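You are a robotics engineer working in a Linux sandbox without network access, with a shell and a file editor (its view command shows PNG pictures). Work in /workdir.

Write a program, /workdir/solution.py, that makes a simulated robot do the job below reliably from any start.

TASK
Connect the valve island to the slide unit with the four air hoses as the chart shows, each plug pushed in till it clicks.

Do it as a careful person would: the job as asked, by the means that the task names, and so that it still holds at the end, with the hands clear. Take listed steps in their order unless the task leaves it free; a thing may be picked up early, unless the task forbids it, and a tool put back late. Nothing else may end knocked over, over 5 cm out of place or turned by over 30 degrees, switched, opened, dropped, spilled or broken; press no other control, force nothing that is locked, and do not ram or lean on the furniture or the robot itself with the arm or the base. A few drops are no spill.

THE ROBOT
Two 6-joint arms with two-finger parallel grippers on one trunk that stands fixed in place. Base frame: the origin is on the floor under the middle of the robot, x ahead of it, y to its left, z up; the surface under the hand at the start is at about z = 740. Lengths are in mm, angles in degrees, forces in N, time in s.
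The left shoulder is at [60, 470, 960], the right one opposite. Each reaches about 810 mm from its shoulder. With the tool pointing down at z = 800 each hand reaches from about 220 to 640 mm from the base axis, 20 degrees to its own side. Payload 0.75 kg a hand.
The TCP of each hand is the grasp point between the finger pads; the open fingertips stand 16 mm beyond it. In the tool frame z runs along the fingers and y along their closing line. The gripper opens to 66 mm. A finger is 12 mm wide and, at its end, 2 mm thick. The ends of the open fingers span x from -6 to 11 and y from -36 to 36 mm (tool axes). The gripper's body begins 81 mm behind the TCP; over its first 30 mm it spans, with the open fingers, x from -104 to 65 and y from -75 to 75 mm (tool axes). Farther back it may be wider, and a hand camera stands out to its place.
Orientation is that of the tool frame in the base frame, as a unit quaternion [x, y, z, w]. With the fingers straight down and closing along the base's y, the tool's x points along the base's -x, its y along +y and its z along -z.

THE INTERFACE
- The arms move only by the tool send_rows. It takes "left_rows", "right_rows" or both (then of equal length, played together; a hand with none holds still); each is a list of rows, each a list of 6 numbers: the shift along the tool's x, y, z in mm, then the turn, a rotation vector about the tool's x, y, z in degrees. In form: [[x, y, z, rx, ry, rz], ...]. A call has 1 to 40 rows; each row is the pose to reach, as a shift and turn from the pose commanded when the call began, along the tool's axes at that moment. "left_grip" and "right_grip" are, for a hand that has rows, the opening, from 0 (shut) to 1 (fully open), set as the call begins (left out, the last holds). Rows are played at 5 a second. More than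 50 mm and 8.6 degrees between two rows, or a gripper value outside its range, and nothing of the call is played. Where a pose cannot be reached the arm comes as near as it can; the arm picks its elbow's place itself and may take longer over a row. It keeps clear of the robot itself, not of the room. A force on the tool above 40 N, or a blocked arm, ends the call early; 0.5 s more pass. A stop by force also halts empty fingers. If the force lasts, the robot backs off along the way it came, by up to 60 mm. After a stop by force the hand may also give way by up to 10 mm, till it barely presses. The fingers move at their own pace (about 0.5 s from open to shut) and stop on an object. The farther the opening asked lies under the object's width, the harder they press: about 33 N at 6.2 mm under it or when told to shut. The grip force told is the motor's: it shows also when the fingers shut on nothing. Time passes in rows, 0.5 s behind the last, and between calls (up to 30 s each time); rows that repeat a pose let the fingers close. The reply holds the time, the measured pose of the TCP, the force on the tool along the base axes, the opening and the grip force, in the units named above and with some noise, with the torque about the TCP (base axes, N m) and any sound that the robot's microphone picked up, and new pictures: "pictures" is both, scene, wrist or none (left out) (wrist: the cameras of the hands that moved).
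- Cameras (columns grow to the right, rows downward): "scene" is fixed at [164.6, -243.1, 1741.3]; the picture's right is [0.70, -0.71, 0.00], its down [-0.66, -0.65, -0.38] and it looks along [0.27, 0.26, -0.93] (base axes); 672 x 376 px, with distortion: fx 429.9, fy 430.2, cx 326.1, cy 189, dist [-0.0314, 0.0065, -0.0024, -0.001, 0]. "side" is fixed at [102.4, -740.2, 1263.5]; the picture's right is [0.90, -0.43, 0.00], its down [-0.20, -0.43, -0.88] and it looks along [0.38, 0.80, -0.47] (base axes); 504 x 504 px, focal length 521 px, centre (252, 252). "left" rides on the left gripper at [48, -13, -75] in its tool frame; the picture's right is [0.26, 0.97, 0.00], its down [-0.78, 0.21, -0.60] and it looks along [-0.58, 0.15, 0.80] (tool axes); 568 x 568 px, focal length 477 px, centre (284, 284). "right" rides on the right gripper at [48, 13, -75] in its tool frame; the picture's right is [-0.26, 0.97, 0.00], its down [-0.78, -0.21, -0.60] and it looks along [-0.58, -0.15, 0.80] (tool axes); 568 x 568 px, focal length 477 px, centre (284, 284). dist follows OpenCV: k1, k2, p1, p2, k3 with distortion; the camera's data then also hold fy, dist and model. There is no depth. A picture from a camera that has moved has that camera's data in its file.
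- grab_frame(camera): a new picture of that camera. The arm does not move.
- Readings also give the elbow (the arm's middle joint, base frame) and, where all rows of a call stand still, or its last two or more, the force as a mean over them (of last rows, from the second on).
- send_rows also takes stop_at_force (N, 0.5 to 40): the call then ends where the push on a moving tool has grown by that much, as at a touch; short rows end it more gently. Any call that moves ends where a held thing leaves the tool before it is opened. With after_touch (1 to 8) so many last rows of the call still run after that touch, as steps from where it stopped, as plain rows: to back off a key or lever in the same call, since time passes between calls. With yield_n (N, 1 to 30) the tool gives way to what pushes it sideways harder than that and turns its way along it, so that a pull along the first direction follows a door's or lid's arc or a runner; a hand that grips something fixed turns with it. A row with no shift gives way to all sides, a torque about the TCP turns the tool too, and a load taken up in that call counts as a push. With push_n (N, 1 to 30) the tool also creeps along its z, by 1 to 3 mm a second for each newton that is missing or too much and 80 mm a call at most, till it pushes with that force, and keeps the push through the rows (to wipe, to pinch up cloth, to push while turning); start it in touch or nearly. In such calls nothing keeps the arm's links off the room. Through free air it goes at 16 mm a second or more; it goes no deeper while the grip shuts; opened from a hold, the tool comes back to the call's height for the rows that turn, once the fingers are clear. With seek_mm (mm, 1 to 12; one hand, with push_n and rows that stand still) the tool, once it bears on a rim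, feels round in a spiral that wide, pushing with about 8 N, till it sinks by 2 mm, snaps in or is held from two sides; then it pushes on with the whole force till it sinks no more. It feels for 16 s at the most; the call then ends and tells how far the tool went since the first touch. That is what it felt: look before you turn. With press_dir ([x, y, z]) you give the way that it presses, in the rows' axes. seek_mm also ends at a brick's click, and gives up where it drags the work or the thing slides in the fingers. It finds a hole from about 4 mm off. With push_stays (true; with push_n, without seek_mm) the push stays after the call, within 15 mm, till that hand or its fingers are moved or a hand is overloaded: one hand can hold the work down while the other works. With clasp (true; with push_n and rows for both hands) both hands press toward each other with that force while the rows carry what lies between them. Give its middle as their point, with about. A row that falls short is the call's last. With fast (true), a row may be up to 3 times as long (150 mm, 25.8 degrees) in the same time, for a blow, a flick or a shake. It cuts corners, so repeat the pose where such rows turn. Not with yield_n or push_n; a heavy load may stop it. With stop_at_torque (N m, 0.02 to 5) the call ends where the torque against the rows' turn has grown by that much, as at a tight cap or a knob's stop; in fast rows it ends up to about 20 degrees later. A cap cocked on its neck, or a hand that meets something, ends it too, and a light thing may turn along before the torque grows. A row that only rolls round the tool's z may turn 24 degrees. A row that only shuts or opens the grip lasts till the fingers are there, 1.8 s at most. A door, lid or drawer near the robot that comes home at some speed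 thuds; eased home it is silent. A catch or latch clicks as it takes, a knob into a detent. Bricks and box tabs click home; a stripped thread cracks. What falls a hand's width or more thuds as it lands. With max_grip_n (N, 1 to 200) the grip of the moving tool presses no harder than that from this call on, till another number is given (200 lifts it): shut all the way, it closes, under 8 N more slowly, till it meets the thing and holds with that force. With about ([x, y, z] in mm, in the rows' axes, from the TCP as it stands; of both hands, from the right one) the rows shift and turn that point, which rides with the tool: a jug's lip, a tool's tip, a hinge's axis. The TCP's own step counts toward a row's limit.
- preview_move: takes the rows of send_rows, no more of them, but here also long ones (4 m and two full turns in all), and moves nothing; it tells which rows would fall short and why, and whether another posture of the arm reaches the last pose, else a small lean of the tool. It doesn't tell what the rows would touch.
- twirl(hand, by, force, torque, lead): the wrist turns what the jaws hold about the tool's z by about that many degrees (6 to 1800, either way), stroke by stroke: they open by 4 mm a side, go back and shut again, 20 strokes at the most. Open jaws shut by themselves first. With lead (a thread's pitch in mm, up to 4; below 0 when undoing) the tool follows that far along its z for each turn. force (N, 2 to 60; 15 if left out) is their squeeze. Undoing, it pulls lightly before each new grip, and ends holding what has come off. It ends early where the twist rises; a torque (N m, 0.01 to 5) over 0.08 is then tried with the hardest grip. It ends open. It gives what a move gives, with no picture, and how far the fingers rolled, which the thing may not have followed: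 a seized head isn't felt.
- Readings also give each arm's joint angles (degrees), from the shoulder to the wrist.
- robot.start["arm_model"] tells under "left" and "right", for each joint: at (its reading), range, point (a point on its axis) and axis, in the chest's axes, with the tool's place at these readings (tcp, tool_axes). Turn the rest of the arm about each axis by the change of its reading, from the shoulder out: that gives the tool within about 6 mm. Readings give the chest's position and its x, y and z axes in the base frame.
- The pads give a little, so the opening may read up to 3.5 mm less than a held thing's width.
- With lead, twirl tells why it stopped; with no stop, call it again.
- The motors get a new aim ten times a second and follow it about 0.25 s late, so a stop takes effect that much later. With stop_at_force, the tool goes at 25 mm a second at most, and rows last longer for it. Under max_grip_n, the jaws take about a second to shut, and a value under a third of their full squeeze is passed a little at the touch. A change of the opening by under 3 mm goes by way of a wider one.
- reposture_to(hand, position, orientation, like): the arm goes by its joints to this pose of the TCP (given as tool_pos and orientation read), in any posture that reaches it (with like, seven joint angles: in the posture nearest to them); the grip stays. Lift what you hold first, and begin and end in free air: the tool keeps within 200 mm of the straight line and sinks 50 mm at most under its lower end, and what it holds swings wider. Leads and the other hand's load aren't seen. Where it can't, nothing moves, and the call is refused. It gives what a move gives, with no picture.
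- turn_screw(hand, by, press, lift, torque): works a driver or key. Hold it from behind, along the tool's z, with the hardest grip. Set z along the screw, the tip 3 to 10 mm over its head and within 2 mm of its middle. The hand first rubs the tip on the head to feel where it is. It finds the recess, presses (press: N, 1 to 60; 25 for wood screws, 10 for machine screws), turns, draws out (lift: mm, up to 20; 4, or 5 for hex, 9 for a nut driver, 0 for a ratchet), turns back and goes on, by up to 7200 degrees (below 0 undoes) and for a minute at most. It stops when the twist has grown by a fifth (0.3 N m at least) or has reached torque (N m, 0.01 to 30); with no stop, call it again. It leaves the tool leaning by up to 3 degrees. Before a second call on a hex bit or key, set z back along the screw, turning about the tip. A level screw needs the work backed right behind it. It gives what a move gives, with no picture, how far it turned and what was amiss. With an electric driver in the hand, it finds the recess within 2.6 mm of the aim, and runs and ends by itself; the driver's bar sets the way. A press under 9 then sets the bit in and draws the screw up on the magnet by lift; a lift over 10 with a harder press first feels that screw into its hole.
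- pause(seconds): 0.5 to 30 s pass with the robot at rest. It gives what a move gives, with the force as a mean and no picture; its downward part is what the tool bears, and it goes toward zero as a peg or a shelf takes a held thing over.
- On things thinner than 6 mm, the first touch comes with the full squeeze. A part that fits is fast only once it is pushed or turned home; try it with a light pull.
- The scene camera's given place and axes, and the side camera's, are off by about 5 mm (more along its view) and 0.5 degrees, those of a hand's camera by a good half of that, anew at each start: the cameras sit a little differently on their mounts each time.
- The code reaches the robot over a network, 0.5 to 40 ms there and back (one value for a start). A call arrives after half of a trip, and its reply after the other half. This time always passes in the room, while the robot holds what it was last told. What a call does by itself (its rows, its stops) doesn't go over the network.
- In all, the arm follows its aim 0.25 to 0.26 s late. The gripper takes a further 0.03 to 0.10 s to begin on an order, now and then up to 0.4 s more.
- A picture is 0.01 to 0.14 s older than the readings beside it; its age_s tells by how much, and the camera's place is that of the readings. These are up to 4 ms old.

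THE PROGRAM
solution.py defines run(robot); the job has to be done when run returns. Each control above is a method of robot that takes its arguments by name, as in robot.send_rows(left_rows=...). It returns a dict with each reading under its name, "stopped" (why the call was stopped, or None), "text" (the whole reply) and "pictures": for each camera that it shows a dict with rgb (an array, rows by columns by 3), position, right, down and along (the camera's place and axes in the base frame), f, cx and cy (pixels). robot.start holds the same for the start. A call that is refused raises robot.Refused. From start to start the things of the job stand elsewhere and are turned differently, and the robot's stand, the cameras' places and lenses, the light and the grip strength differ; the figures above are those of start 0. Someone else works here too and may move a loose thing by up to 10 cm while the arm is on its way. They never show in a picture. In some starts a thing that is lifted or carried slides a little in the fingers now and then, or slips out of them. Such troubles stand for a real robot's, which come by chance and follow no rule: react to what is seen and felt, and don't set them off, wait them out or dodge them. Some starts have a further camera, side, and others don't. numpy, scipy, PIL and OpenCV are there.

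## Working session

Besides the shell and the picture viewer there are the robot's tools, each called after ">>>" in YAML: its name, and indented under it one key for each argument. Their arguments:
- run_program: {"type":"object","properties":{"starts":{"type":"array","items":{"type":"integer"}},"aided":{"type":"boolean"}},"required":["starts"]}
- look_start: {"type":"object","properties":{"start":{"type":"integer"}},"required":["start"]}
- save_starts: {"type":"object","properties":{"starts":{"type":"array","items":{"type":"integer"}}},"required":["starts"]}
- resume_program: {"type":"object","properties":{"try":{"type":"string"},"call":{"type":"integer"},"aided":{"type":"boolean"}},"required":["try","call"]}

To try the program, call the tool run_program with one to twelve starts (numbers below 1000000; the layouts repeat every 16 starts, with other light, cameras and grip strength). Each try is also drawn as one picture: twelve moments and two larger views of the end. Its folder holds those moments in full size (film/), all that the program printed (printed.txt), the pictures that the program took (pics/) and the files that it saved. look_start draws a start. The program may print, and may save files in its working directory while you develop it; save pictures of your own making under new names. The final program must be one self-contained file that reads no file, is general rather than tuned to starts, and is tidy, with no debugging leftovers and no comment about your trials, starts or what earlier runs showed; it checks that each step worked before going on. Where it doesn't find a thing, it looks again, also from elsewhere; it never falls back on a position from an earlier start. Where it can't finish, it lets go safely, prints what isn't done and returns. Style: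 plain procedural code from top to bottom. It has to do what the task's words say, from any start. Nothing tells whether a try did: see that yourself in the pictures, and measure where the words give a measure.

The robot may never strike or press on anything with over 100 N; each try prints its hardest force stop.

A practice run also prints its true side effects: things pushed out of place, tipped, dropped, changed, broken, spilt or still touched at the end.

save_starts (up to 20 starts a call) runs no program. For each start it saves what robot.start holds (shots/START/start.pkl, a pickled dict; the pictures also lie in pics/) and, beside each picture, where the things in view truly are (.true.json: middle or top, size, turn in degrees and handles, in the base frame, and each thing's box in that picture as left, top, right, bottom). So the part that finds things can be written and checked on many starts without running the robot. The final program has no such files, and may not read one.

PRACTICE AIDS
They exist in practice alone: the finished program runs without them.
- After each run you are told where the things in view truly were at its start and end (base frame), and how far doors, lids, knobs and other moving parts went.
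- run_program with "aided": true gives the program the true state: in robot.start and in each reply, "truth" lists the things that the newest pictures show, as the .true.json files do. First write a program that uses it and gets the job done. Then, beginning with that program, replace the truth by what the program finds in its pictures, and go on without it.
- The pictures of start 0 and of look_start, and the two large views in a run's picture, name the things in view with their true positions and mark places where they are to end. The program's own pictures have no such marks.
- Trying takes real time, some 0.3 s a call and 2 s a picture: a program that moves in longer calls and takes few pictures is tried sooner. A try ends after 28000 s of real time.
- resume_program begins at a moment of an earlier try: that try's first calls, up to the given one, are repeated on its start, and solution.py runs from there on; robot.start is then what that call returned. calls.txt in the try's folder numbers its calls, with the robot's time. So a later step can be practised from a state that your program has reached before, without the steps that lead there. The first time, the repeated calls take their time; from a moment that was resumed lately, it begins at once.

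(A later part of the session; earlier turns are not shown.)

```bash
cd /workdir && ls && cat src/a_head.py src/b_kin.py src/c_move.py
```

```text
__pycache__
ba.py
build.sh
core.py
dev.py
exp1.py
kin0.py
mont.py
o.txt
pics
runs
sfm.py
shots
solution.py
src
start0
t1.py
t2.py
t3.py
t4.py
t5.py
t6.py
t7.py
v
vis0.py
"""Connects the valve island to the slide unit with four push-in air hoses.

Lengths are in mm and angles in degrees. A pose is a position and a rotation matrix in the base frame.
"""
import cv2
import numpy as np
from scipy.ndimage import map_coordinates
from scipy.spatial.transform import Rotation

# The chart, and the labels of each unit's ports from left to right.
CHART = {"blue": ("1A", "GRIP"), "yellow": ("1B", "OPEN"), "red": ("2A", "OUT"), "green": ("2B", "IN")}
LABELS = (("1A", "1B", "2A", "2B"), ("OUT", "IN", "OPEN", "GRIP"))
PORT_PITCH, PORT_HEIGHT, RING_RADIUS = 44.0, 38.0, 8.6
BENCH_GUESS = 740.0

HANDS = ("left", "right")
SIDE = {"left": 1.0, "right": -1.0}
JOINTS = [0, 1, 3, 4, 5, 6]
FULL_OPENING = 66.0
UP = np.array([0.0, 0.0, 1.0])

# What the program knows: the robot, its last reply, each arm's state and the calibration.
state = {}
arms = {}


def unit(v):
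    return v / np.linalg.norm(v, axis=-1, keepdims=True)


def turn(vector):
    return Rotation.from_rotvec(vector, degrees=True).as_matrix()


def turn_between(start, end):
    return Rotation.from_matrix(end @ start.T).as_rotvec(degrees=True)


def heading(v):
    return np.degrees(np.arctan2(v[1], v[0]))


def along(yaw):
    return np.array([np.cos(np.radians(yaw)), np.sin(np.radians(yaw)), 0.0])


def attitude(yaw, tilt, roll=0.0):
    """Tool axes: facing yaw, fingers tilted forward by tilt, then rolled about the forward direction."""
    return Rotation.from_euler("ZXY", [yaw, roll, -tilt], degrees=True).as_matrix() @ np.diag([-1.0, 1.0, -1.0])


# ---------------------------------------------------------------- kinematics

def chain(hand, q):
    """Tool position and axes, joint axes and joint points for joint angles q (any leading shape)."""
    arm = arms[hand]
    angle = np.radians(q - arm["at"])[..., None, None]
    steps = np.eye(3) + np.sin(angle) * arm["cross"] + (1 - np.cos(angle)) * (arm["cross"] @ arm["cross"])
    axes, points = np.empty(q.shape + (3,)), np.empty(q.shape + (3,))
    R, shift = np.eye(3), np.zeros(3)
    for j, point in enumerate(arm["points"]):
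        axes[..., j, :], points[..., j, :] = R @ arm["axes"][j], R @ point + shift
        R = R @ steps[..., j, :, :]
        shift = points[..., j, :] - R @ point
    return R @ arm["tcp"] + shift, R @ arm["tool_axes"], axes, points


def gravity_load(hand, q):
    """Rough torque of the arm's own weight on each joint (N m)."""
    _, R, axes, points = chain(hand, q)
    load = np.zeros(q.shape)
    for weight, place, joints in ((5.0, points[..., 2, :], 2), (5.0, points[..., 4, :], 3),
                                  (9.0, points[..., 4, :] + 90 * R[..., 2], 5)):
        torque = np.cross(place[..., None, :] - points, -weight * UP) / 1000
        load[..., :joints] += (axes * torque).sum(-1)[..., :joints]
    return load


def arm_errors(hand, params):
    """Joint offsets, camera shift, camera turn and joint give of one arm, out of the calibration."""
    own = params[:18] if hand == "left" else params[18:36]
    return own[:6], own[6:9], own[9:12], own[12:]


def joint_errors(hand, q, params=None):
    offsets, _, _, give = arm_errors(hand, state["params"] if params is None else params)
    return offsets + give * gravity_load(hand, q)


def true_pose(hand, q=None, params=None):
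    q = arms[hand]["q"] if q is None else q
    return chain(hand, q + joint_errors(hand, q, params))[:2]


def camera_mount(hand, params=None):
    _, shift, twist, _ = arm_errors(hand, state["params"] if params is None else params)
    return arms[hand]["mount"][0] + shift, turn(twist) @ arms[hand]["mount"][1]


def camera_pose(hand, q=None, params=None):
    (p, R), (place, axes) = true_pose(hand, q, params), camera_mount(hand, params)
    return p + R @ place, R @ axes


def jacobian(hand, q):
    """Shift (mm) and turn (degrees) of the tool for each degree of each joint."""
    p, _, axes, points = chain(hand, q)
    return np.vstack([np.radians(np.cross(axes, p - points)).T, axes.T])


def solve_joints(hand, p, R, q):
    """Joint angles near q that put the nominal arm at the pose, or None."""
    q = np.array(q, float)
    for _ in range(40):
        now, axes = chain(hand, q)[:2]
        miss = np.r_[p - now, turn_between(axes, R)]
        if np.abs(miss).max() < 0.002:
            return q
        J = jacobian(hand, q)
        step = np.linalg.solve(J.T @ J + 1e-4 * np.eye(6), J.T @ miss)
        q += step * min(1.0, 20 / np.abs(step).max())
    return None


def joints_for(hand, p, R, q=None):
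    """Joint readings at which the tool is truly at the pose, or None."""
    if q is None:
        wrist = p - arms[hand]["hand_length"] * R[:, 2] - arms[hand]["points"][1]
        waist = -SIDE[hand] * heading(wrist)
        q = np.array([waist, 25.0, 90.0, 0.0, 60.0, waist + SIDE[hand] * heading(np.cross(R[:, 1], UP))])
    q = solve_joints(hand, p, R, q)
    return None if q is None else q - joint_errors(hand, q)


def ease_of(hand, p, R):
    """How comfortably the arm takes the pose: below 0 it is stretched, folded or near a joint's limit."""
    arm = arms[hand]
    reach = np.linalg.norm(p - arm["hand_length"] * R[:, 2] - arm["points"][1])
    stretch = min(arm["length"] - 8 - reach, reach - 230) / 25
    q = joints_for(hand, p, R) if stretch > 0 else None
    if q is None:
        return min(stretch, -0.01)
    limits = min((q - arm["range"][:, 0]).min(), (arm["range"][:, 1] - q).min()) - 4
    return min(stretch, limits / 10, (q[4] - 14) / 12, (110 - abs(q[3])) / 25)


# ---------------------------------------------------------------- motion

# A soft joint rests anywhere in a band round its command. Per joint, in degrees: the band's half
# width, its growth with the load, and the sag of its middle with the load.
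BAND = np.array([0.22, 0.45, 0.45, 0.2, 0.3, 0.2])
BAND_GROWTH = np.array([0.0, 0.04, 0.04, 0.0, 0.0, 0.0])
SAG = np.array([0.0, 0.14, 0.1, 0.5, 0.5, 0.0])


def set_up(robot):
    start = robot.start
    state.update(robot=robot, params=np.zeros(44), views=[], units=[False, False], plugged={})
    for hand in HANDS:
        model, picture = start["arm_model"][hand], start["pictures"][hand]
        chest, chest_axes = np.array(start["chest position"]), np.array(start["chest axes"]).T
        axes = unit(np.array(model["axis"])[JOINTS]) @ chest_axes.T
        points = np.array(model["point"])[JOINTS] @ chest_axes.T + chest
        tcp = chest_axes @ model["tcp"] + chest
        p, R = read_pose(start, hand)
        camera = Rotation.from_matrix(np.array([picture[k] for k in ("right", "down", "along")]).T).as_matrix()
        arms[hand] = dict(
            at=np.array(model["at"])[JOINTS], range=np.array(model["range"])[JOINTS], axes=axes, points=points,
            cross=np.cross(np.eye(3), axes[:, None]), tcp=tcp,
            tool_axes=chest_axes @ Rotation.from_matrix(np.array(model["tool_axes"]).T).as_matrix(),
            length=np.linalg.norm(points[2] - points[1]) + np.linalg.norm(points[4] - points[2]),
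            hand_length=np.linalg.norm(tcp - points[4]), mount=(R.T @ (picture["position"] - p), R.T @ camera),
            f=picture["f"], centre=np.array([picture["cx"], picture["cy"]]), command=None, trim=np.zeros((2, 6)))
    take_reply(start)


def read_pose(reply, hand):
    return np.array(reply[hand + "_tool_pos"], float), Rotation.from_quat(reply[hand + "_orientation"]).as_matrix()


def take_reply(reply):
    """Notes the joint angles, sharpened by the finer reading of the tool's pose."""
    state["reply"] = reply
    for hand in HANDS:
        q = np.array(reply[hand + "_joint angles"], float)[JOINTS]
        (p, R), (now, axes) = read_pose(reply, hand), chain(hand, q)[:2]
        weight = np.array([8.0] * 3 + [25.0] * 3)
        J, miss = jacobian(hand, q) * weight[:, None], np.r_[p - now, turn_between(axes, R)] * weight
        arms[hand]["q"] = q + np.linalg.solve(J.T @ J + 25.0 ** 2 * np.eye(6), J.T @ miss)


def lead(hand, q, side):
    """How far the command must lie from q for each joint to slide up (1), down (-1) or stay (0)."""
    load, (down, up) = gravity_load(hand, q), arms[hand]["trim"]
    band = BAND + BAND_GROWTH * np.abs(load) + (up - down) / 2
    return -SAG * load + (up + down) / 2 + side * band


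def play(hand, commands, opening=None, picture=False, **options):
    """Plays joint commands as rows; True if they all ran."""
    arm = arms[hand]
    for first in range(0, len(commands), 40):
        p, R = chain(hand, np.array(commands[first:first + 40]))[:2]
        origin, axes = arm["command"]
        rows = np.c_[(p - origin) @ axes, Rotation.from_matrix(axes.T @ R).as_rotvec(degrees=True)]
        options[hand + "_rows"] = rows.tolist()
        if opening is not None:
            options[hand + "_grip"] = float(np.clip(opening / FULL_OPENING, 0, 1))
        last = first + 40 >= len(commands)
        take_reply(state["robot"].send_rows(pictures="wrist" if picture and last else "none", **options))
        arm["command"], arm["sent"] = (p[-1], R[-1]), commands[min(first + 40, len(commands)) - 1]
        if state["reply"]["stopped"]:
            arm["command"], arm["sent"] = read_pose(state["reply"], hand), arm["q"]
            return False
    return True


def anchor(hand):
    """Makes the commanded pose known exactly, by commanding an absolute one in free air."""
    arm = arms[hand]
    q = arm["q"] + lead(hand, arm["q"], 0)
    p, R = chain(hand, q)[:2]
    like = np.zeros(7)
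    like[JOINTS] = q
    take_reply(state["robot"].reposture_to(hand=hand, position=p.tolist(), like=like.tolist(),
                                           orientation=Rotation.from_matrix(R).as_quat().tolist()))
    arm["command"], arm["sent"] = (p, R), q


def move(hand, p, R, speed=150.0, opening=None, picture=False):
    """Takes the tool along a straight line to the true pose, leading each joint by its friction."""
    arm = arms[hand]
    q0, (p0, R0) = arm["q"], true_pose(hand)
    far = np.linalg.norm(turn_between(R0, R)) > 15
    q1 = joints_for(hand, p, R, None if far else q0)
    if q1 is None:
        return False
    length = max(np.linalg.norm(p - p0) / speed, np.linalg.norm(turn_between(R0, R)) / 24, np.abs(q1 - q0).max() / 30)
    count = int(np.ceil(length * 5)) + 3
    pace = np.minimum(np.minimum(np.arange(1, count + 1) / 2, np.arange(count, 0, -1) ** 1.5 / 6), 1)
    side, before, commands = np.zeros(6), q0, []
    for share in np.cumsum(pace) / pace.sum():
        blend = q0 + share * (q1 - q0)
        q = joints_for(hand, p0 + share * (p - p0), true_pose(hand, blend)[1], blend)
        q = blend if q is None else q
        moving = np.abs(q - before) > 0.03
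        side[moving], before = np.sign(q - before)[moving], np.where(moving, q, before)
        commands.append(q + lead(hand, q, side))
    commands = [(arm["sent"] + commands[0]) / 2] + commands + [commands[-1]]
    if not play(hand, commands, opening, picture):
        return False
    learn_friction(hand, q0, q1, side)
    return True


def learn_friction(hand, start, goal, side):
    """Shifts the band edge that each joint slid on by part of what the joint fell short."""
    arm = arms[hand]
    for j in np.flatnonzero(side):
        edge = int(side[j] > 0)
        arm["trim"][edge, j] = np.clip(arm["trim"][edge, j] + 0.6 * np.clip(goal[j] - arm["q"][j], -0.4, 0.4), -0.7, 0.7)


def settle(hand, p, R, within=0.7, tries=4, **options):
    """Moves again till the tool rests close to the pose; returns how far off it is."""
    for _ in range(tries):
        if not move(hand, p, R, **options):
            return np.inf
        miss = np.linalg.norm(true_pose(hand)[0] - p)
        if miss < within:
            break
    return miss


def grip(hand, opening, picture=False):
    return play(hand, [arms[hand]["sent"]] * 4, opening, picture)


def park(hand):
    move(hand, np.array([310.0, SIDE[hand] * 450, 980.0]), attitude(0, 0), speed=200)
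```

```bash
cd /workdir && cat src/d_cal.py dev.py exp1.py build.sh mont.py
```

```text
# ---------------------------------------------------------------- ports and calibration

# Likely size of each arm error: joint offsets, camera shift, camera turn and joint give.
ARM_SPREAD = [1.3, 0.5, 0.5, 2.5, 1.6, 2.2, 2.0, 2.0, 2.0, 0.3, 0.3, 0.3, 1e-3, 0.03, 0.08, 0.3, 0.3, 1e-3]


def snapshot(hand):
    """The hand camera's newest picture, white balanced, with where it was taken from."""
    reply = state["reply"]
    if hand not in (reply.get("pictures") or {}):
        reply = state["robot"].grab_frame(camera=hand)
    image = reply["pictures"][hand]["rgb"].astype(np.float32) + 4
    sample = image[::4, ::4].reshape(-1, 3)
    sample = sample[sample.max(1) < 250]
    sample = sample[sample.sum(1) >= np.percentile(sample.sum(1), 35)]
    image /= np.median(sample / sample.mean(1, keepdims=True), 0)
    return dict(hand=hand, image=image, q=arms[hand]["q"], pose=camera_pose(hand))


def to_pixels(hand, seen):
    """Picture coordinates (of pixel centres) of points given in the camera's frame."""
    return seen[..., :2] / np.maximum(seen[..., 2:], 1e-6) * arms[hand]["f"] + arms[hand]["centre"] - 0.5


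def project(view, points):
    place, axes = view["pose"]
    return to_pixels(view["hand"], (points - place) @ axes)


def on_level(view, pixels, z):
    """Where the rays through pixels meet the height z, and how deep in the view that is."""
    arm, (place, axes) = arms[view["hand"]], view["pose"]
    flat = (np.asarray(pixels, float) + 0.5 - arm["centre"]) / arm["f"]
    rays = np.concatenate([flat, np.ones(flat.shape[:-1] + (1,))], -1) @ axes.T
    depth = (z - place[2]) / np.minimum(rays[..., 2], -0.02)
    return place + rays * depth[..., None], depth


def sample(image, pixels):
    return map_coordinates(image, [pixels[..., 1], pixels[..., 0]], order=1, mode="nearest")


def find_rings(view):
    """Pixel centres and radii of whole brass rings with a dark hole."""
    log = np.log(cv2.GaussianBlur(view["image"], (0, 0), 0.8))
    warm, red = log[..., 0] - log[..., 2], log[..., 0] - log[..., 1]
    grey = view["image"][..., :2].mean(2)
    rings = []
    for level in (0.3, 0.2, 0.45, 0.12):
        mask = ((warm > level) & (red < 0.6 * warm + 0.05)).astype(np.uint8)
        for outline in cv2.findContours(mask, cv2.RETR_EXTERNAL, cv2.CHAIN_APPROX_NONE)[0]:
            m = cv2.moments(cv2.convexHull(outline))
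            if not 20 < len(outline) < 400 or m["m00"] < 30:
                continue
            centre = np.array([m["m10"], m["m01"]]) / m["m00"]
            spread, axes = np.linalg.eigh(np.array([[m["mu20"], m["mu11"]], [m["mu11"], m["mu02"]]]) / m["m00"])
            radii = 2 * np.sqrt(np.abs(spread)) + 0.4
            if radii[0] < 0.35 * radii[1] or radii[1] < 5 or any(np.linalg.norm(centre - c) < r for c, r in rings):
                continue
            centre = hole_centre(grey, warm, centre, axes * radii)
            if centre is not None:
                rings.append((centre, radii[1]))
    return rings


def hole_centre(grey, warm, centre, ellipse):
    """Middle of the dark hole inside a ring's ellipse, or None if it does not look like a port."""
    t = np.linspace(0, 2 * np.pi, 32, endpoint=False)
    spokes = np.c_[np.cos(t), np.sin(t)] @ ellipse.T
    waves = np.c_[np.ones(32), np.cos(t), np.sin(t), np.cos(2 * t), np.sin(2 * t)]
    brass, warmth = np.median(sample(grey, centre + 0.72 * spokes)), sample(warm, centre + 0.72 * spokes)
    stands_out = warmth - sample(warm, centre + 1.45 * spokes) > 0.4 * np.median(warmth)
    if (sample(grey, centre + 0.1 * spokes).mean() > 0.72 * brass or stands_out.mean() < 0.8
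            or warmth.min() < 0.4 * np.median(warmth)):
        return None
    steps, each = np.linspace(0, 0.72, 37), np.arange(32)
    for _ in range(3):
        profile = sample(grey, centre + steps[:, None, None] * spokes)
        level = (profile[:6].mean() + brass) / 2
        i = np.argmax(profile[3:] > level, 0) + 3
        inner, outer = profile[i - 1, each], profile[i, each]
        good = (outer > level) & (inner <= level)
        if good.sum() < 29:
            return None
        radius = (steps[i - 1] + 0.02 * (level - inner) / np.maximum(outer - inner, 1e-3))[good]
        shape = np.linalg.lstsq(waves[good], radius, rcond=None)[0]
        centre = centre + ellipse @ shape[1:3]
    is_round = np.std(waves[good] @ shape - radius) < 0.025 and np.hypot(*shape[3:]) < 0.09
    return centre if is_round and 0.27 < shape[0] < 0.58 else None


def all_ports(params=None):
    """Centres of the eight ports: the valve island's from left to right, then the slide unit's."""
    units = (state["params"] if params is None else params)[36:].reshape(2, 4)
    steps = (1.5 - np.arange(4))[:, None] * PORT_PITCH
    return np.vstack([u[:3] + steps * along(u[3] + 90) for u in units])


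def port_yaw(port):
    return state["params"][39 + 4 * (port // 4)]


def bench_z():
    return all_ports()[:, 2].mean() - PORT_HEIGHT


def rows_of_four(view, rings):
    """Each run of four evenly spaced rings in the view: their places and pixels from left to right."""
    pixels = np.array([centre for centre, _ in rings]).reshape(-1, 2)
    places = on_level(view, pixels, BENCH_GUESS + PORT_HEIGHT)[0]
    rows = []
    for first in places:
        for last in places:
            if first[1] > last[1] and 0.8 < np.linalg.norm(last - first) / (3 * PORT_PITCH) < 1.2:
                gaps = np.linalg.norm(np.linspace(first, last, 4)[:, None] - places, axis=2)
                if gaps.min(1).max() < 6:
                    rows.append((places[gaps.argmin(1)], pixels[gaps.argmin(1)]))
    return rows


def add_view(view, ports, pixels):
    """Keeps ring sightings for the calibration, weighted for the small unknown error of each posture."""
    place, axes = view["pose"]
    seen = (all_ports()[ports] - place) @ axes
    nudged = [seen + 0.25 * e for e in np.eye(3)] + [seen @ turn(0.05 * e) for e in np.eye(3)]
    shared = np.array([(to_pixels(view["hand"], s) - to_pixels(view["hand"], seen)).ravel() for s in nudged])
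    noise = shared.T @ shared + 0.25 ** 2 * np.eye(2 * len(ports))
    state["views"].append(dict(hand=view["hand"], q=view["q"], ports=list(ports), pixels=np.array(pixels),
                               whiten=np.linalg.inv(np.linalg.cholesky(noise))))


def ring_misses(params):
    ports, misses = all_ports(params), []
    for hand in HANDS:
        views = [v for v in state["views"] if v["hand"] == hand]
        if views:
            for v, place, axes in zip(views, *camera_pose(hand, np.array([v["q"] for v in views]), params)):
                misses.append(v["whiten"] @ (to_pixels(hand, (ports[v["ports"]] - place) @ axes) - v["pixels"]).ravel())
    return np.concatenate(misses)


def calibrate(rounds=3):
    """Fits both arms' errors and both units' places to all ring sightings."""
    params = state["params"]
    spread = np.array(ARM_SPREAD * 2 + [1e3, 1e3, 4.0, 1e2] * 2)
    prior = np.zeros(44)
    prior[36:] = params[36:]
    prior[[38, 42]] = BENCH_GUESS + PORT_HEIGHT
    level = np.zeros(44)
    level[[38, 42]] = 10, -10
    for i in range(rounds):
        miss = ring_misses(params)
        J = np.array([(ring_misses(params + 1e-3 * e) - miss) / 1e-3 for e in np.eye(44)]).T
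        weight = 1 / (1 + (miss / 3) ** 2) if i > 0 else np.ones(len(miss))
        normal = J.T @ (weight[:, None] * J) + np.diag(spread ** -2.0) + np.outer(level, level)
        slope = J.T @ (weight * miss) + (params - prior) / spread ** 2 + level * (level @ params)
        params = params - np.linalg.solve(normal, slope)
    state["params"] = params


def use_rings(view, rings, within):
    """Adds the rings that lie within so many mm of a known port and fits again; returns those ports."""
    expected, (place, axes) = project(view, all_ports()), view["pose"]
    scale = arms[view["hand"]]["f"] / np.maximum((all_ports() - place) @ axes[:, 2], 1)
    matches = {}
    for centre, radius in rings:
        off = np.linalg.norm(expected - centre, axis=1) / scale
        port = int(off.argmin())
        if state["units"][port // 4] and off[port] < within and 0.7 < radius / scale[port] / RING_RADIUS < 1.4:
            matches[port] = centre
    if matches:
        add_view(view, list(matches), list(matches.values()))
        calibrate()
        view["pose"] = camera_pose(view["hand"], view["q"])
    return list(matches)


def aim_at(hand, target, distance, R):
    """Tool position from which the camera sees the target just clear of the fingertips."""
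    place, axes = camera_mount(hand)
    return target - R @ (place + distance * axes @ unit(np.array([0.0, -0.27, 1.0])))


def look_at(hand, target, distance, R):
    p = aim_at(hand, target, distance, R)
    if ease_of(hand, p, R) > 0 and move(hand, p, R, opening=FULL_OPENING, picture=True):
        return snapshot(hand)
    return None


def find_unit(hand):
    """Looks along the back of the bench for the unit on this hand's side."""
    index = HANDS.index(hand)
    for x, y in ((520, 130), (520, 30), (520, 230), (520, -60), (600, 100), (440, 100), (520, 330)):
        middle = all_ports()[:4].mean(0)[1] - 135 if index else -115
        view = look_at(hand, np.array([x, middle + SIDE[hand] * y, BENCH_GUESS + PORT_HEIGHT]), 380,
                       attitude(-SIDE[hand] * 20, 22))
        rows = rows_of_four(view, find_rings(view)) if view else []
        rows = [row for row in rows if index == 0 or row[0][:, 1].mean() < middle]
        if rows:
            places, pixels = max(rows, key=lambda row: SIDE[hand] * row[0][0, 1])
            state["params"][36 + 4 * index:40 + 4 * index] = np.r_[places.mean(0), heading(places[0] - places[3]) - 90]
            state["units"][index] = True
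            add_view(view, 4 * index + np.arange(4), pixels)
            calibrate()
            return True
    return False


def study_unit(hand, index, angles):
    """Views a unit's ports from several sides, which calibrates the arm and fixes the unit's place."""
    for distance, yaw, tilt, roll in angles:
        target = all_ports()[4 * index:4 * index + 4].mean(0)
        for back in (0, 40, 80):
            view = look_at(hand, target, distance + back,
                           attitude(port_yaw(4 * index) + SIDE[hand] * yaw, tilt, SIDE[hand] * roll))
            if view:
                use_rings(view, find_rings(view), 18)
                break


def survey_units():
    angles = ((330, -15, 20, -25), (300, -45, 15, -10), (230, -40, 5, 10), (240, -10, 10, 25), (250, 25, 10, 0),
              (240, 20, 25, -30), (200, -5, 35, -35), (200, -20, 5, -25), (210, 0, 20, 0))
    for hand in HANDS:
        anchor(hand)
        park(hand)
    for index, hand in enumerate(HANDS):
        if not find_unit(hand):
            return False
        study_unit(hand, index, angles)
        if index:
            study_unit(hand, 0, ((260, -30, 25, -20), (240, -10, 25, -30)))
        park(hand)
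    return True


# ======== development harness
import pickle as _pk, time as _time, os as _os
np.set_printoptions(suppress=True,linewidth=220,precision=2)
_F=open('out.txt','w'); _os.makedirs('snap',exist_ok=True)
_N={'call':0,'snap':0}; _MOVES=[]
def P(*a):
    print('[%d %.0fs]'%(_N['call'],state.get('reply',{}).get('t',0)),*[round(float(x),2) if isinstance(x,(float,np.floating)) else x for x in a],file=_F,flush=True)
class _Rob:
    def __init__(s,r): s.r=r; s.start=r.start; s.Refused=r.Refused
    def __getattr__(s,n):
        def f(**k):
            out=getattr(s.r,n)(**k); _N['call']+=1
            if out.get('stopped'): P('STOPPED',out['stopped'])
            odd=[l for l in out['text'].split('\n') if not any(l.startswith(p) for p in ('t:','left_','right_','chest','stops so far','left joints allow','right joints allow','truth'))]
            if odd: P('TEXT',odd)
            if 'truth' in out: _N['truth']=out['truth']
            return out
        return f
_snapshot=snapshot
def snapshot(hand):
    v=_snapshot(hand); _N['snap']+=1; v['name']='%04d_%s'%(_N['call'],hand[0])
    cv2.imwrite('snap/%s.png'%v['name'],np.clip(v['image']-4,0,255).astype(np.uint8)[...,::-1])
    _pk.dump(dict(hand=hand,q=v['q'],pose=v['pose'],params=state['params'].copy(),truth=_N.get('truth'),width=state['reply'][hand+'_width'],plugged=dict(state['plugged'])),open('snap/%s.pkl'%v['name'],'wb'))
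    return v
_learn=learn_friction
def learn_friction(hand,start,goal,side):
    _MOVES.append((hand,start,goal,side.copy(),arms[hand]['q'],arms[hand]['sent'],gravity_load(hand,goal),np.linalg.norm(true_pose(hand,goal)[0]-true_pose(hand)[0])))
    _learn(hand,start,goal,side)
def _dump():
    _pk.dump(dict(arms=arms,state={k:v for k,v in state.items() if k not in ('robot','reply')},moves=_MOVES),open('end.pkl','wb'))
def _wrap(fn):
    def run(robot):
        try: fn(_Rob(robot))
        finally: _dump()
    return run
def truth_plugs(colour):
    return [np.array(t['centre']) for t in _N['truth'] if t['name']==colour+' plug']
def _exp(robot):
    set_up(robot)
    P(survey_units())
    P(state['params'][:18]);P(state['params'][18:36]);P(state['params'][36:]);P([(v['hand'][0],len(v['ports'])) for v in state['views']],np.std(ring_misses(state['params'])))
    rng=np.random.default_rng(0)
    for h in HANDS:
        for base,R in ((np.array([330,SIDE[h]*250,790.]),attitude(SIDE[h]*90,20)),(all_ports()[1 if h=='left' else 6]+[-70,0,15],attitude(0,25,-SIDE[h]*25))):
            move(h,base+[0,0,100],R); move(h,base,R)
            for k in range(8):
                p=base+rng.uniform(-1,1,3)*(8 if k%2 else 2); o=[]
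                for i in range(3):
                    move(h,p,R,speed=30); o.append(true_pose(h)[0]-p)
                P(h,*o)
            move(h,base+[0,0,100],R)
        P(arms[h]['trim'])
        park(h)
run=_wrap(_exp)
#!/bin/bash
cd /workdir; cat src/*.py > core.py
if [ "$1" = final ]; then cp core.py solution.py; else cat core.py dev.py $1 > solution.py; fi
python3 -m py_compile solution.py
import cv2, numpy as np, sys
def mont(ims, cols, out, scale=1):
    h=max(i.shape[0] for i in ims); w=max(i.shape[1] for i in ims)
    rows=(len(ims)+cols-1)//cols
    M=np.zeros((rows*h,cols*w,3),np.uint8)
    for k,i in enumerate(ims):
        M[(k//cols)*h:(k//cols)*h+i.shape[0],(k%cols)*w:(k%cols)*w+i.shape[1]]=i
    if scale!=1: M=cv2.resize(M,None,fx=scale,fy=scale,interpolation=cv2.INTER_AREA if scale<1 else cv2.INTER_CUBIC)
    cv2.imwrite(out,M)
if __name__=='__main__':
    out=sys.argv[1]; cols=int(sys.argv[2]); scale=float(sys.argv[3])
    ims=[]
    for f in sys.argv[4:]:
        i=cv2.imread(f); cv2.putText(i,f[-28:],(3,14),cv2.FONT_HERSHEY_SIMPLEX,0.45,(0,255,255),1); ims.append(i)
    mont(ims,cols,out,scale)
```

View /workdir/start0/pics/000_scene.png

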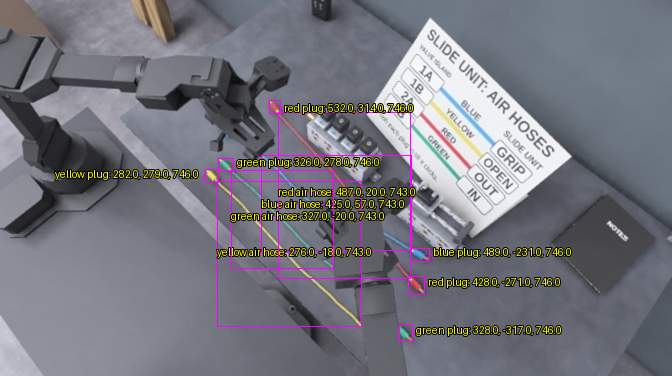

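```bash
cd /workdir && ls runs runs/007_start20 runs/007_start20/snap && cat runs/007_start20/out.txt | head -20 && python3 mont.py v/a.png 5 0.55 runs/007_start20/snap/*.png
```

```text
runs:
002_start0
005_start0
005_start18
005_start20
006_start0
007_start0
007_start20

runs/007_start20:
calls.txt
end.pkl
film
film.png
out.txt
pics
printed.txt
snap
solution.py

runs/007_start20/snap:
0005_l.pkl
0005_l.png
0006_l.pkl
0006_l.png
0007_l.pkl
0007_l.png
0008_l.pkl
0008_l.png
0010_r.pkl
0010_r.png
0011_r.pkl
0011_r.png
0012_r.pkl
0012_r.png
0013_r.pkl
0013_r.png
0014_r.pkl
0014_r.png
0015_r.pkl
0015_r.png
0016_r.pkl
0016_r.png
0017_r.pkl
0017_r.png
0018_r.pkl
0018_r.png
0019_r.pkl
0019_r.png
0020_r.pkl
0020_r.png
0021_r.pkl
0021_r.png
[22 74s] True
[22 74s] [ 2.15  1.06 -0.19  1.5  -1.9   1.2  -0.22 -8.26  1.19 -0.1  -0.31  0.14  0.   -0.04 -0.02 -0.06  0.31  0.  ]
[22 74s] [ 2.22  0.49 -0.22 -1.77  1.06  3.39  1.34 -1.87  1.46  0.12 -0.15  0.11  0.   -0.    0.02  0.14 -0.02  0.  ]
[22 74s] [ 562.29  -45.3   776.59    1.3   568.32 -271.56  776.58    1.47]
[22 74s] [('l', 4), ('l', 4), ('l', 4), ('l', 4), ('r', 4), ('r', 6), ('r', 4), ('r', 4), ('r', 4), ('r', 4), ('r', 4), ('r', 3), ('r', 3), ('r', 4), ('r', 3), ('r', 3)] 1.24
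[27 88s] left [ 0.71 -1.25  0.51] [-0.28 -0.49  0.04] [-1.19  0.41 -0.89]
[30 94s] left [-0.68 -0.67  0.61] [-0.59 -0.56  0.36] [-0.39 -1.17 -0.32]
[33 99s] left [0.7  1.29 0.43] [ 0.83 -0.55  0.2 ] [ 0.33 -0.03 -0.03]
[36 104s] left [-0.57 -2.32  1.73] [ 0.49  1.25 -0.45] [ 0.47  1.18 -0.36]
[39 110s] left [-1.35 -0.38 -1.3 ] [-0.19 -0.48 -0.35] [ 0.05  0.39 -0.43]
[42 116s] left [0.68 0.28 0.22] [ 0.09 -0.71  0.5 ] [ 0.03 -0.85  0.15]
[45 121s] left [-0.83  1.51 -0.16] [-0.9  -0.35 -0.78] [-0.85 -0.4  -0.  ]
[48 126s] left [ 0.07  1.68 -0.61] [ 0.04 -0.98  0.75] [-0.76  0.55 -0.28]
[54 142s] left [-1.13  0.17 -1.12] [-0.13  1.83 -2.32] [ 0.73  0.54 -0.65]
[57 147s] left [ 0.64 -1.22  2.06] [-0.23 -0.72  0.07] [ 1.12 -1.41  2.76]
[60 153s] left [ 0.34 -1.04  2.09] [-0.27  1.44 -2.2 ] [-1.26  0.28 -1.69]
[63 158s] left [-0.91 -1.34  1.46] [ 0.62 -0.87  0.73] [ 0.53 -0.51  0.6 ]
[66 163s] left [ 1.36 -0.43 -1.89] [-1.09 -0.   -1.  ] [ 0.25  0.14 -0.57]
[69 168s] left [ 0.36  1.82 -3.81] [1.03 0.34 3.39] [ 0.43 -0.77  2.5 ]
[72 174s] left [-1.36 -0.86  0.3 ] [1.   0.99 0.27] [ 0.59 -0.54  0.95]
```

View /workdir/v/a.png

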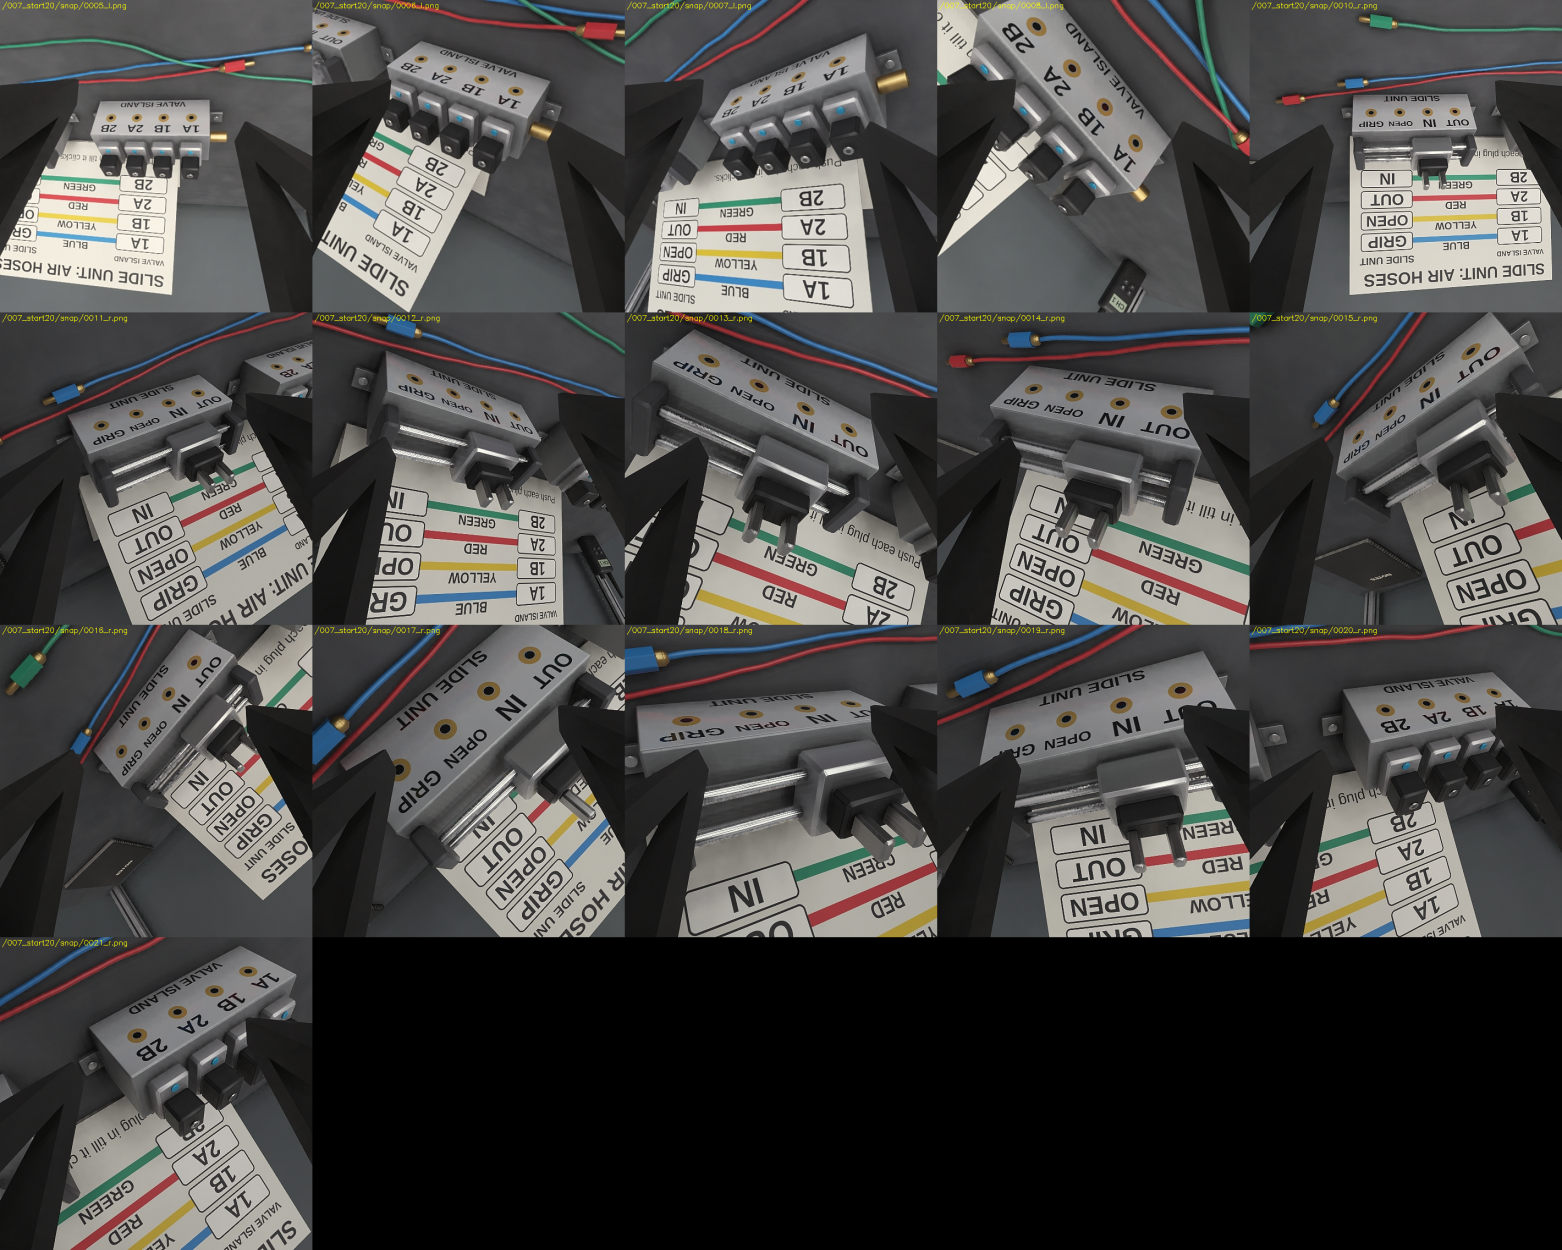

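```bash
cd /workdir && ls runs/002_start0 runs/002_start0/pics | head -60; cat shots/0/pics/000_scene.true.json | head -c 1500; ls shots/0 shots/0/pics
```

```text
runs/002_start0:
calls.txt
film
film.png
log.pkl
pics
printed.txt
solution.py

runs/002_start0/pics:
000_left.json
000_left.png
000_right.json
000_right.png
000_scene.json
000_scene.png
000_side.json
000_side.png
003_left.json
003_left.png
007_left.json
007_left.png
010_left.json
010_left.png
013_left.json
013_left.png
017_left.json
017_left.png
020_left.json
020_left.png
025_right.json
025_right.png
028_right.json
028_right.png
032_right.json
032_right.png
035_right.json
035_right.png
039_right.json
039_right.png
042_right.json
042_right.png
046_left.json
046_left.png
048_left.json
048_left.png
051_left.json
051_left.png
053_left.json
053_left.png
054_left.json
054_left.png
054_scene.json
054_scene.png
056_right.json
056_right.png
059_right.json
059_right.png
061_right.json
061_right.png
{"time_s": 0.0, "things": [{"name": "blue air hose", "centre": [425.0, 57.0, 743.0], "corners": [[484.0, -209.0, 746.0], [392.0, 327.0, 746.0], [392.0, 327.0, 746.0], [484.0, -209.0, 746.0]], "top_z": 746.0, "box": [261, 155, 411, 250]}, {"name": "blue plug", "centre": [388.0, 349.0, 746.0], "size": [13.0, 15.0, 47.0], "yaw": -172.0, "tilt": 90, "foot_top_z": [740.0, 753.0]}, {"name": "blue plug", "centre": [489.0, -231.0, 746.0], "size": [13.0, 15.0, 47.0], "yaw": -153.0, "tilt": 90, "foot_top_z": [740.0, 753.0], "box": [410, 248, 429, 261]}, {"name": "yellow air hose", "centre": [276.0, -18.0, 743.0], "corners": [[271.0, -293.0, 746.0], [282.0, 257.0, 746.0], [282.0, 257.0, 746.0], [271.0, -293.0, 746.0]], "top_z": 746.0, "box": [217, 181, 361, 326]}, {"name": "yellow plug", "centre": [282.0, 279.0, 746.0], "size": [13.0,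 15.0, 47.0], "yaw": 175.0, "tilt": 90, "foot_top_z": [740.0, 753.0], "box": [205, 169, 218, 182]}, {"name": "yellow plug", "centre": [271.0, -316.0, 746.0], "size": [13.0, 15.0, 47.0], "yaw": 175.0, "tilt": 90, "foot_top_z": [740.0, 753.0]}, {"name": "red air hose", "centre": [487.0, 20.0, 743.0], "corners": [[528.0, 292.0, 746.0], [528.0, 292.0, 746.0], [431.0, -249.0, 746.0], [431.0, -249.0, 746.0]], "top_z": 746.0, "box": [278, 112, 410, 278]}, {"name": "red plug", "centre": [532.0, 314.0, 746.0], "size": [13.0, 15.0, 47.0], "yaw": 166.0, "tilt": 90, "foot_top_z": [740.0, 753.0], "box": [269, 100, 280, 113]}, {"name": "red plug", "centre": [428.0, -271.shots/0:
pics
start.pkl

shots/0/pics:
000_left.json
000_left.png
000_left.true.json
000_right.json
000_right.png
000_right.true.json
000_scene.json
000_scene.png
000_scene.true.json
000_side.json
000_side.png
000_side.true.json
```

```bash
cd /workdir && python3 mont.py v/a.png 4 0.7 runs/002_start0/pics/0{46,48,51,53,54}_left.png runs/002_start0/pics/0{56,59,61}_right.png
```

```text
(no output)
```

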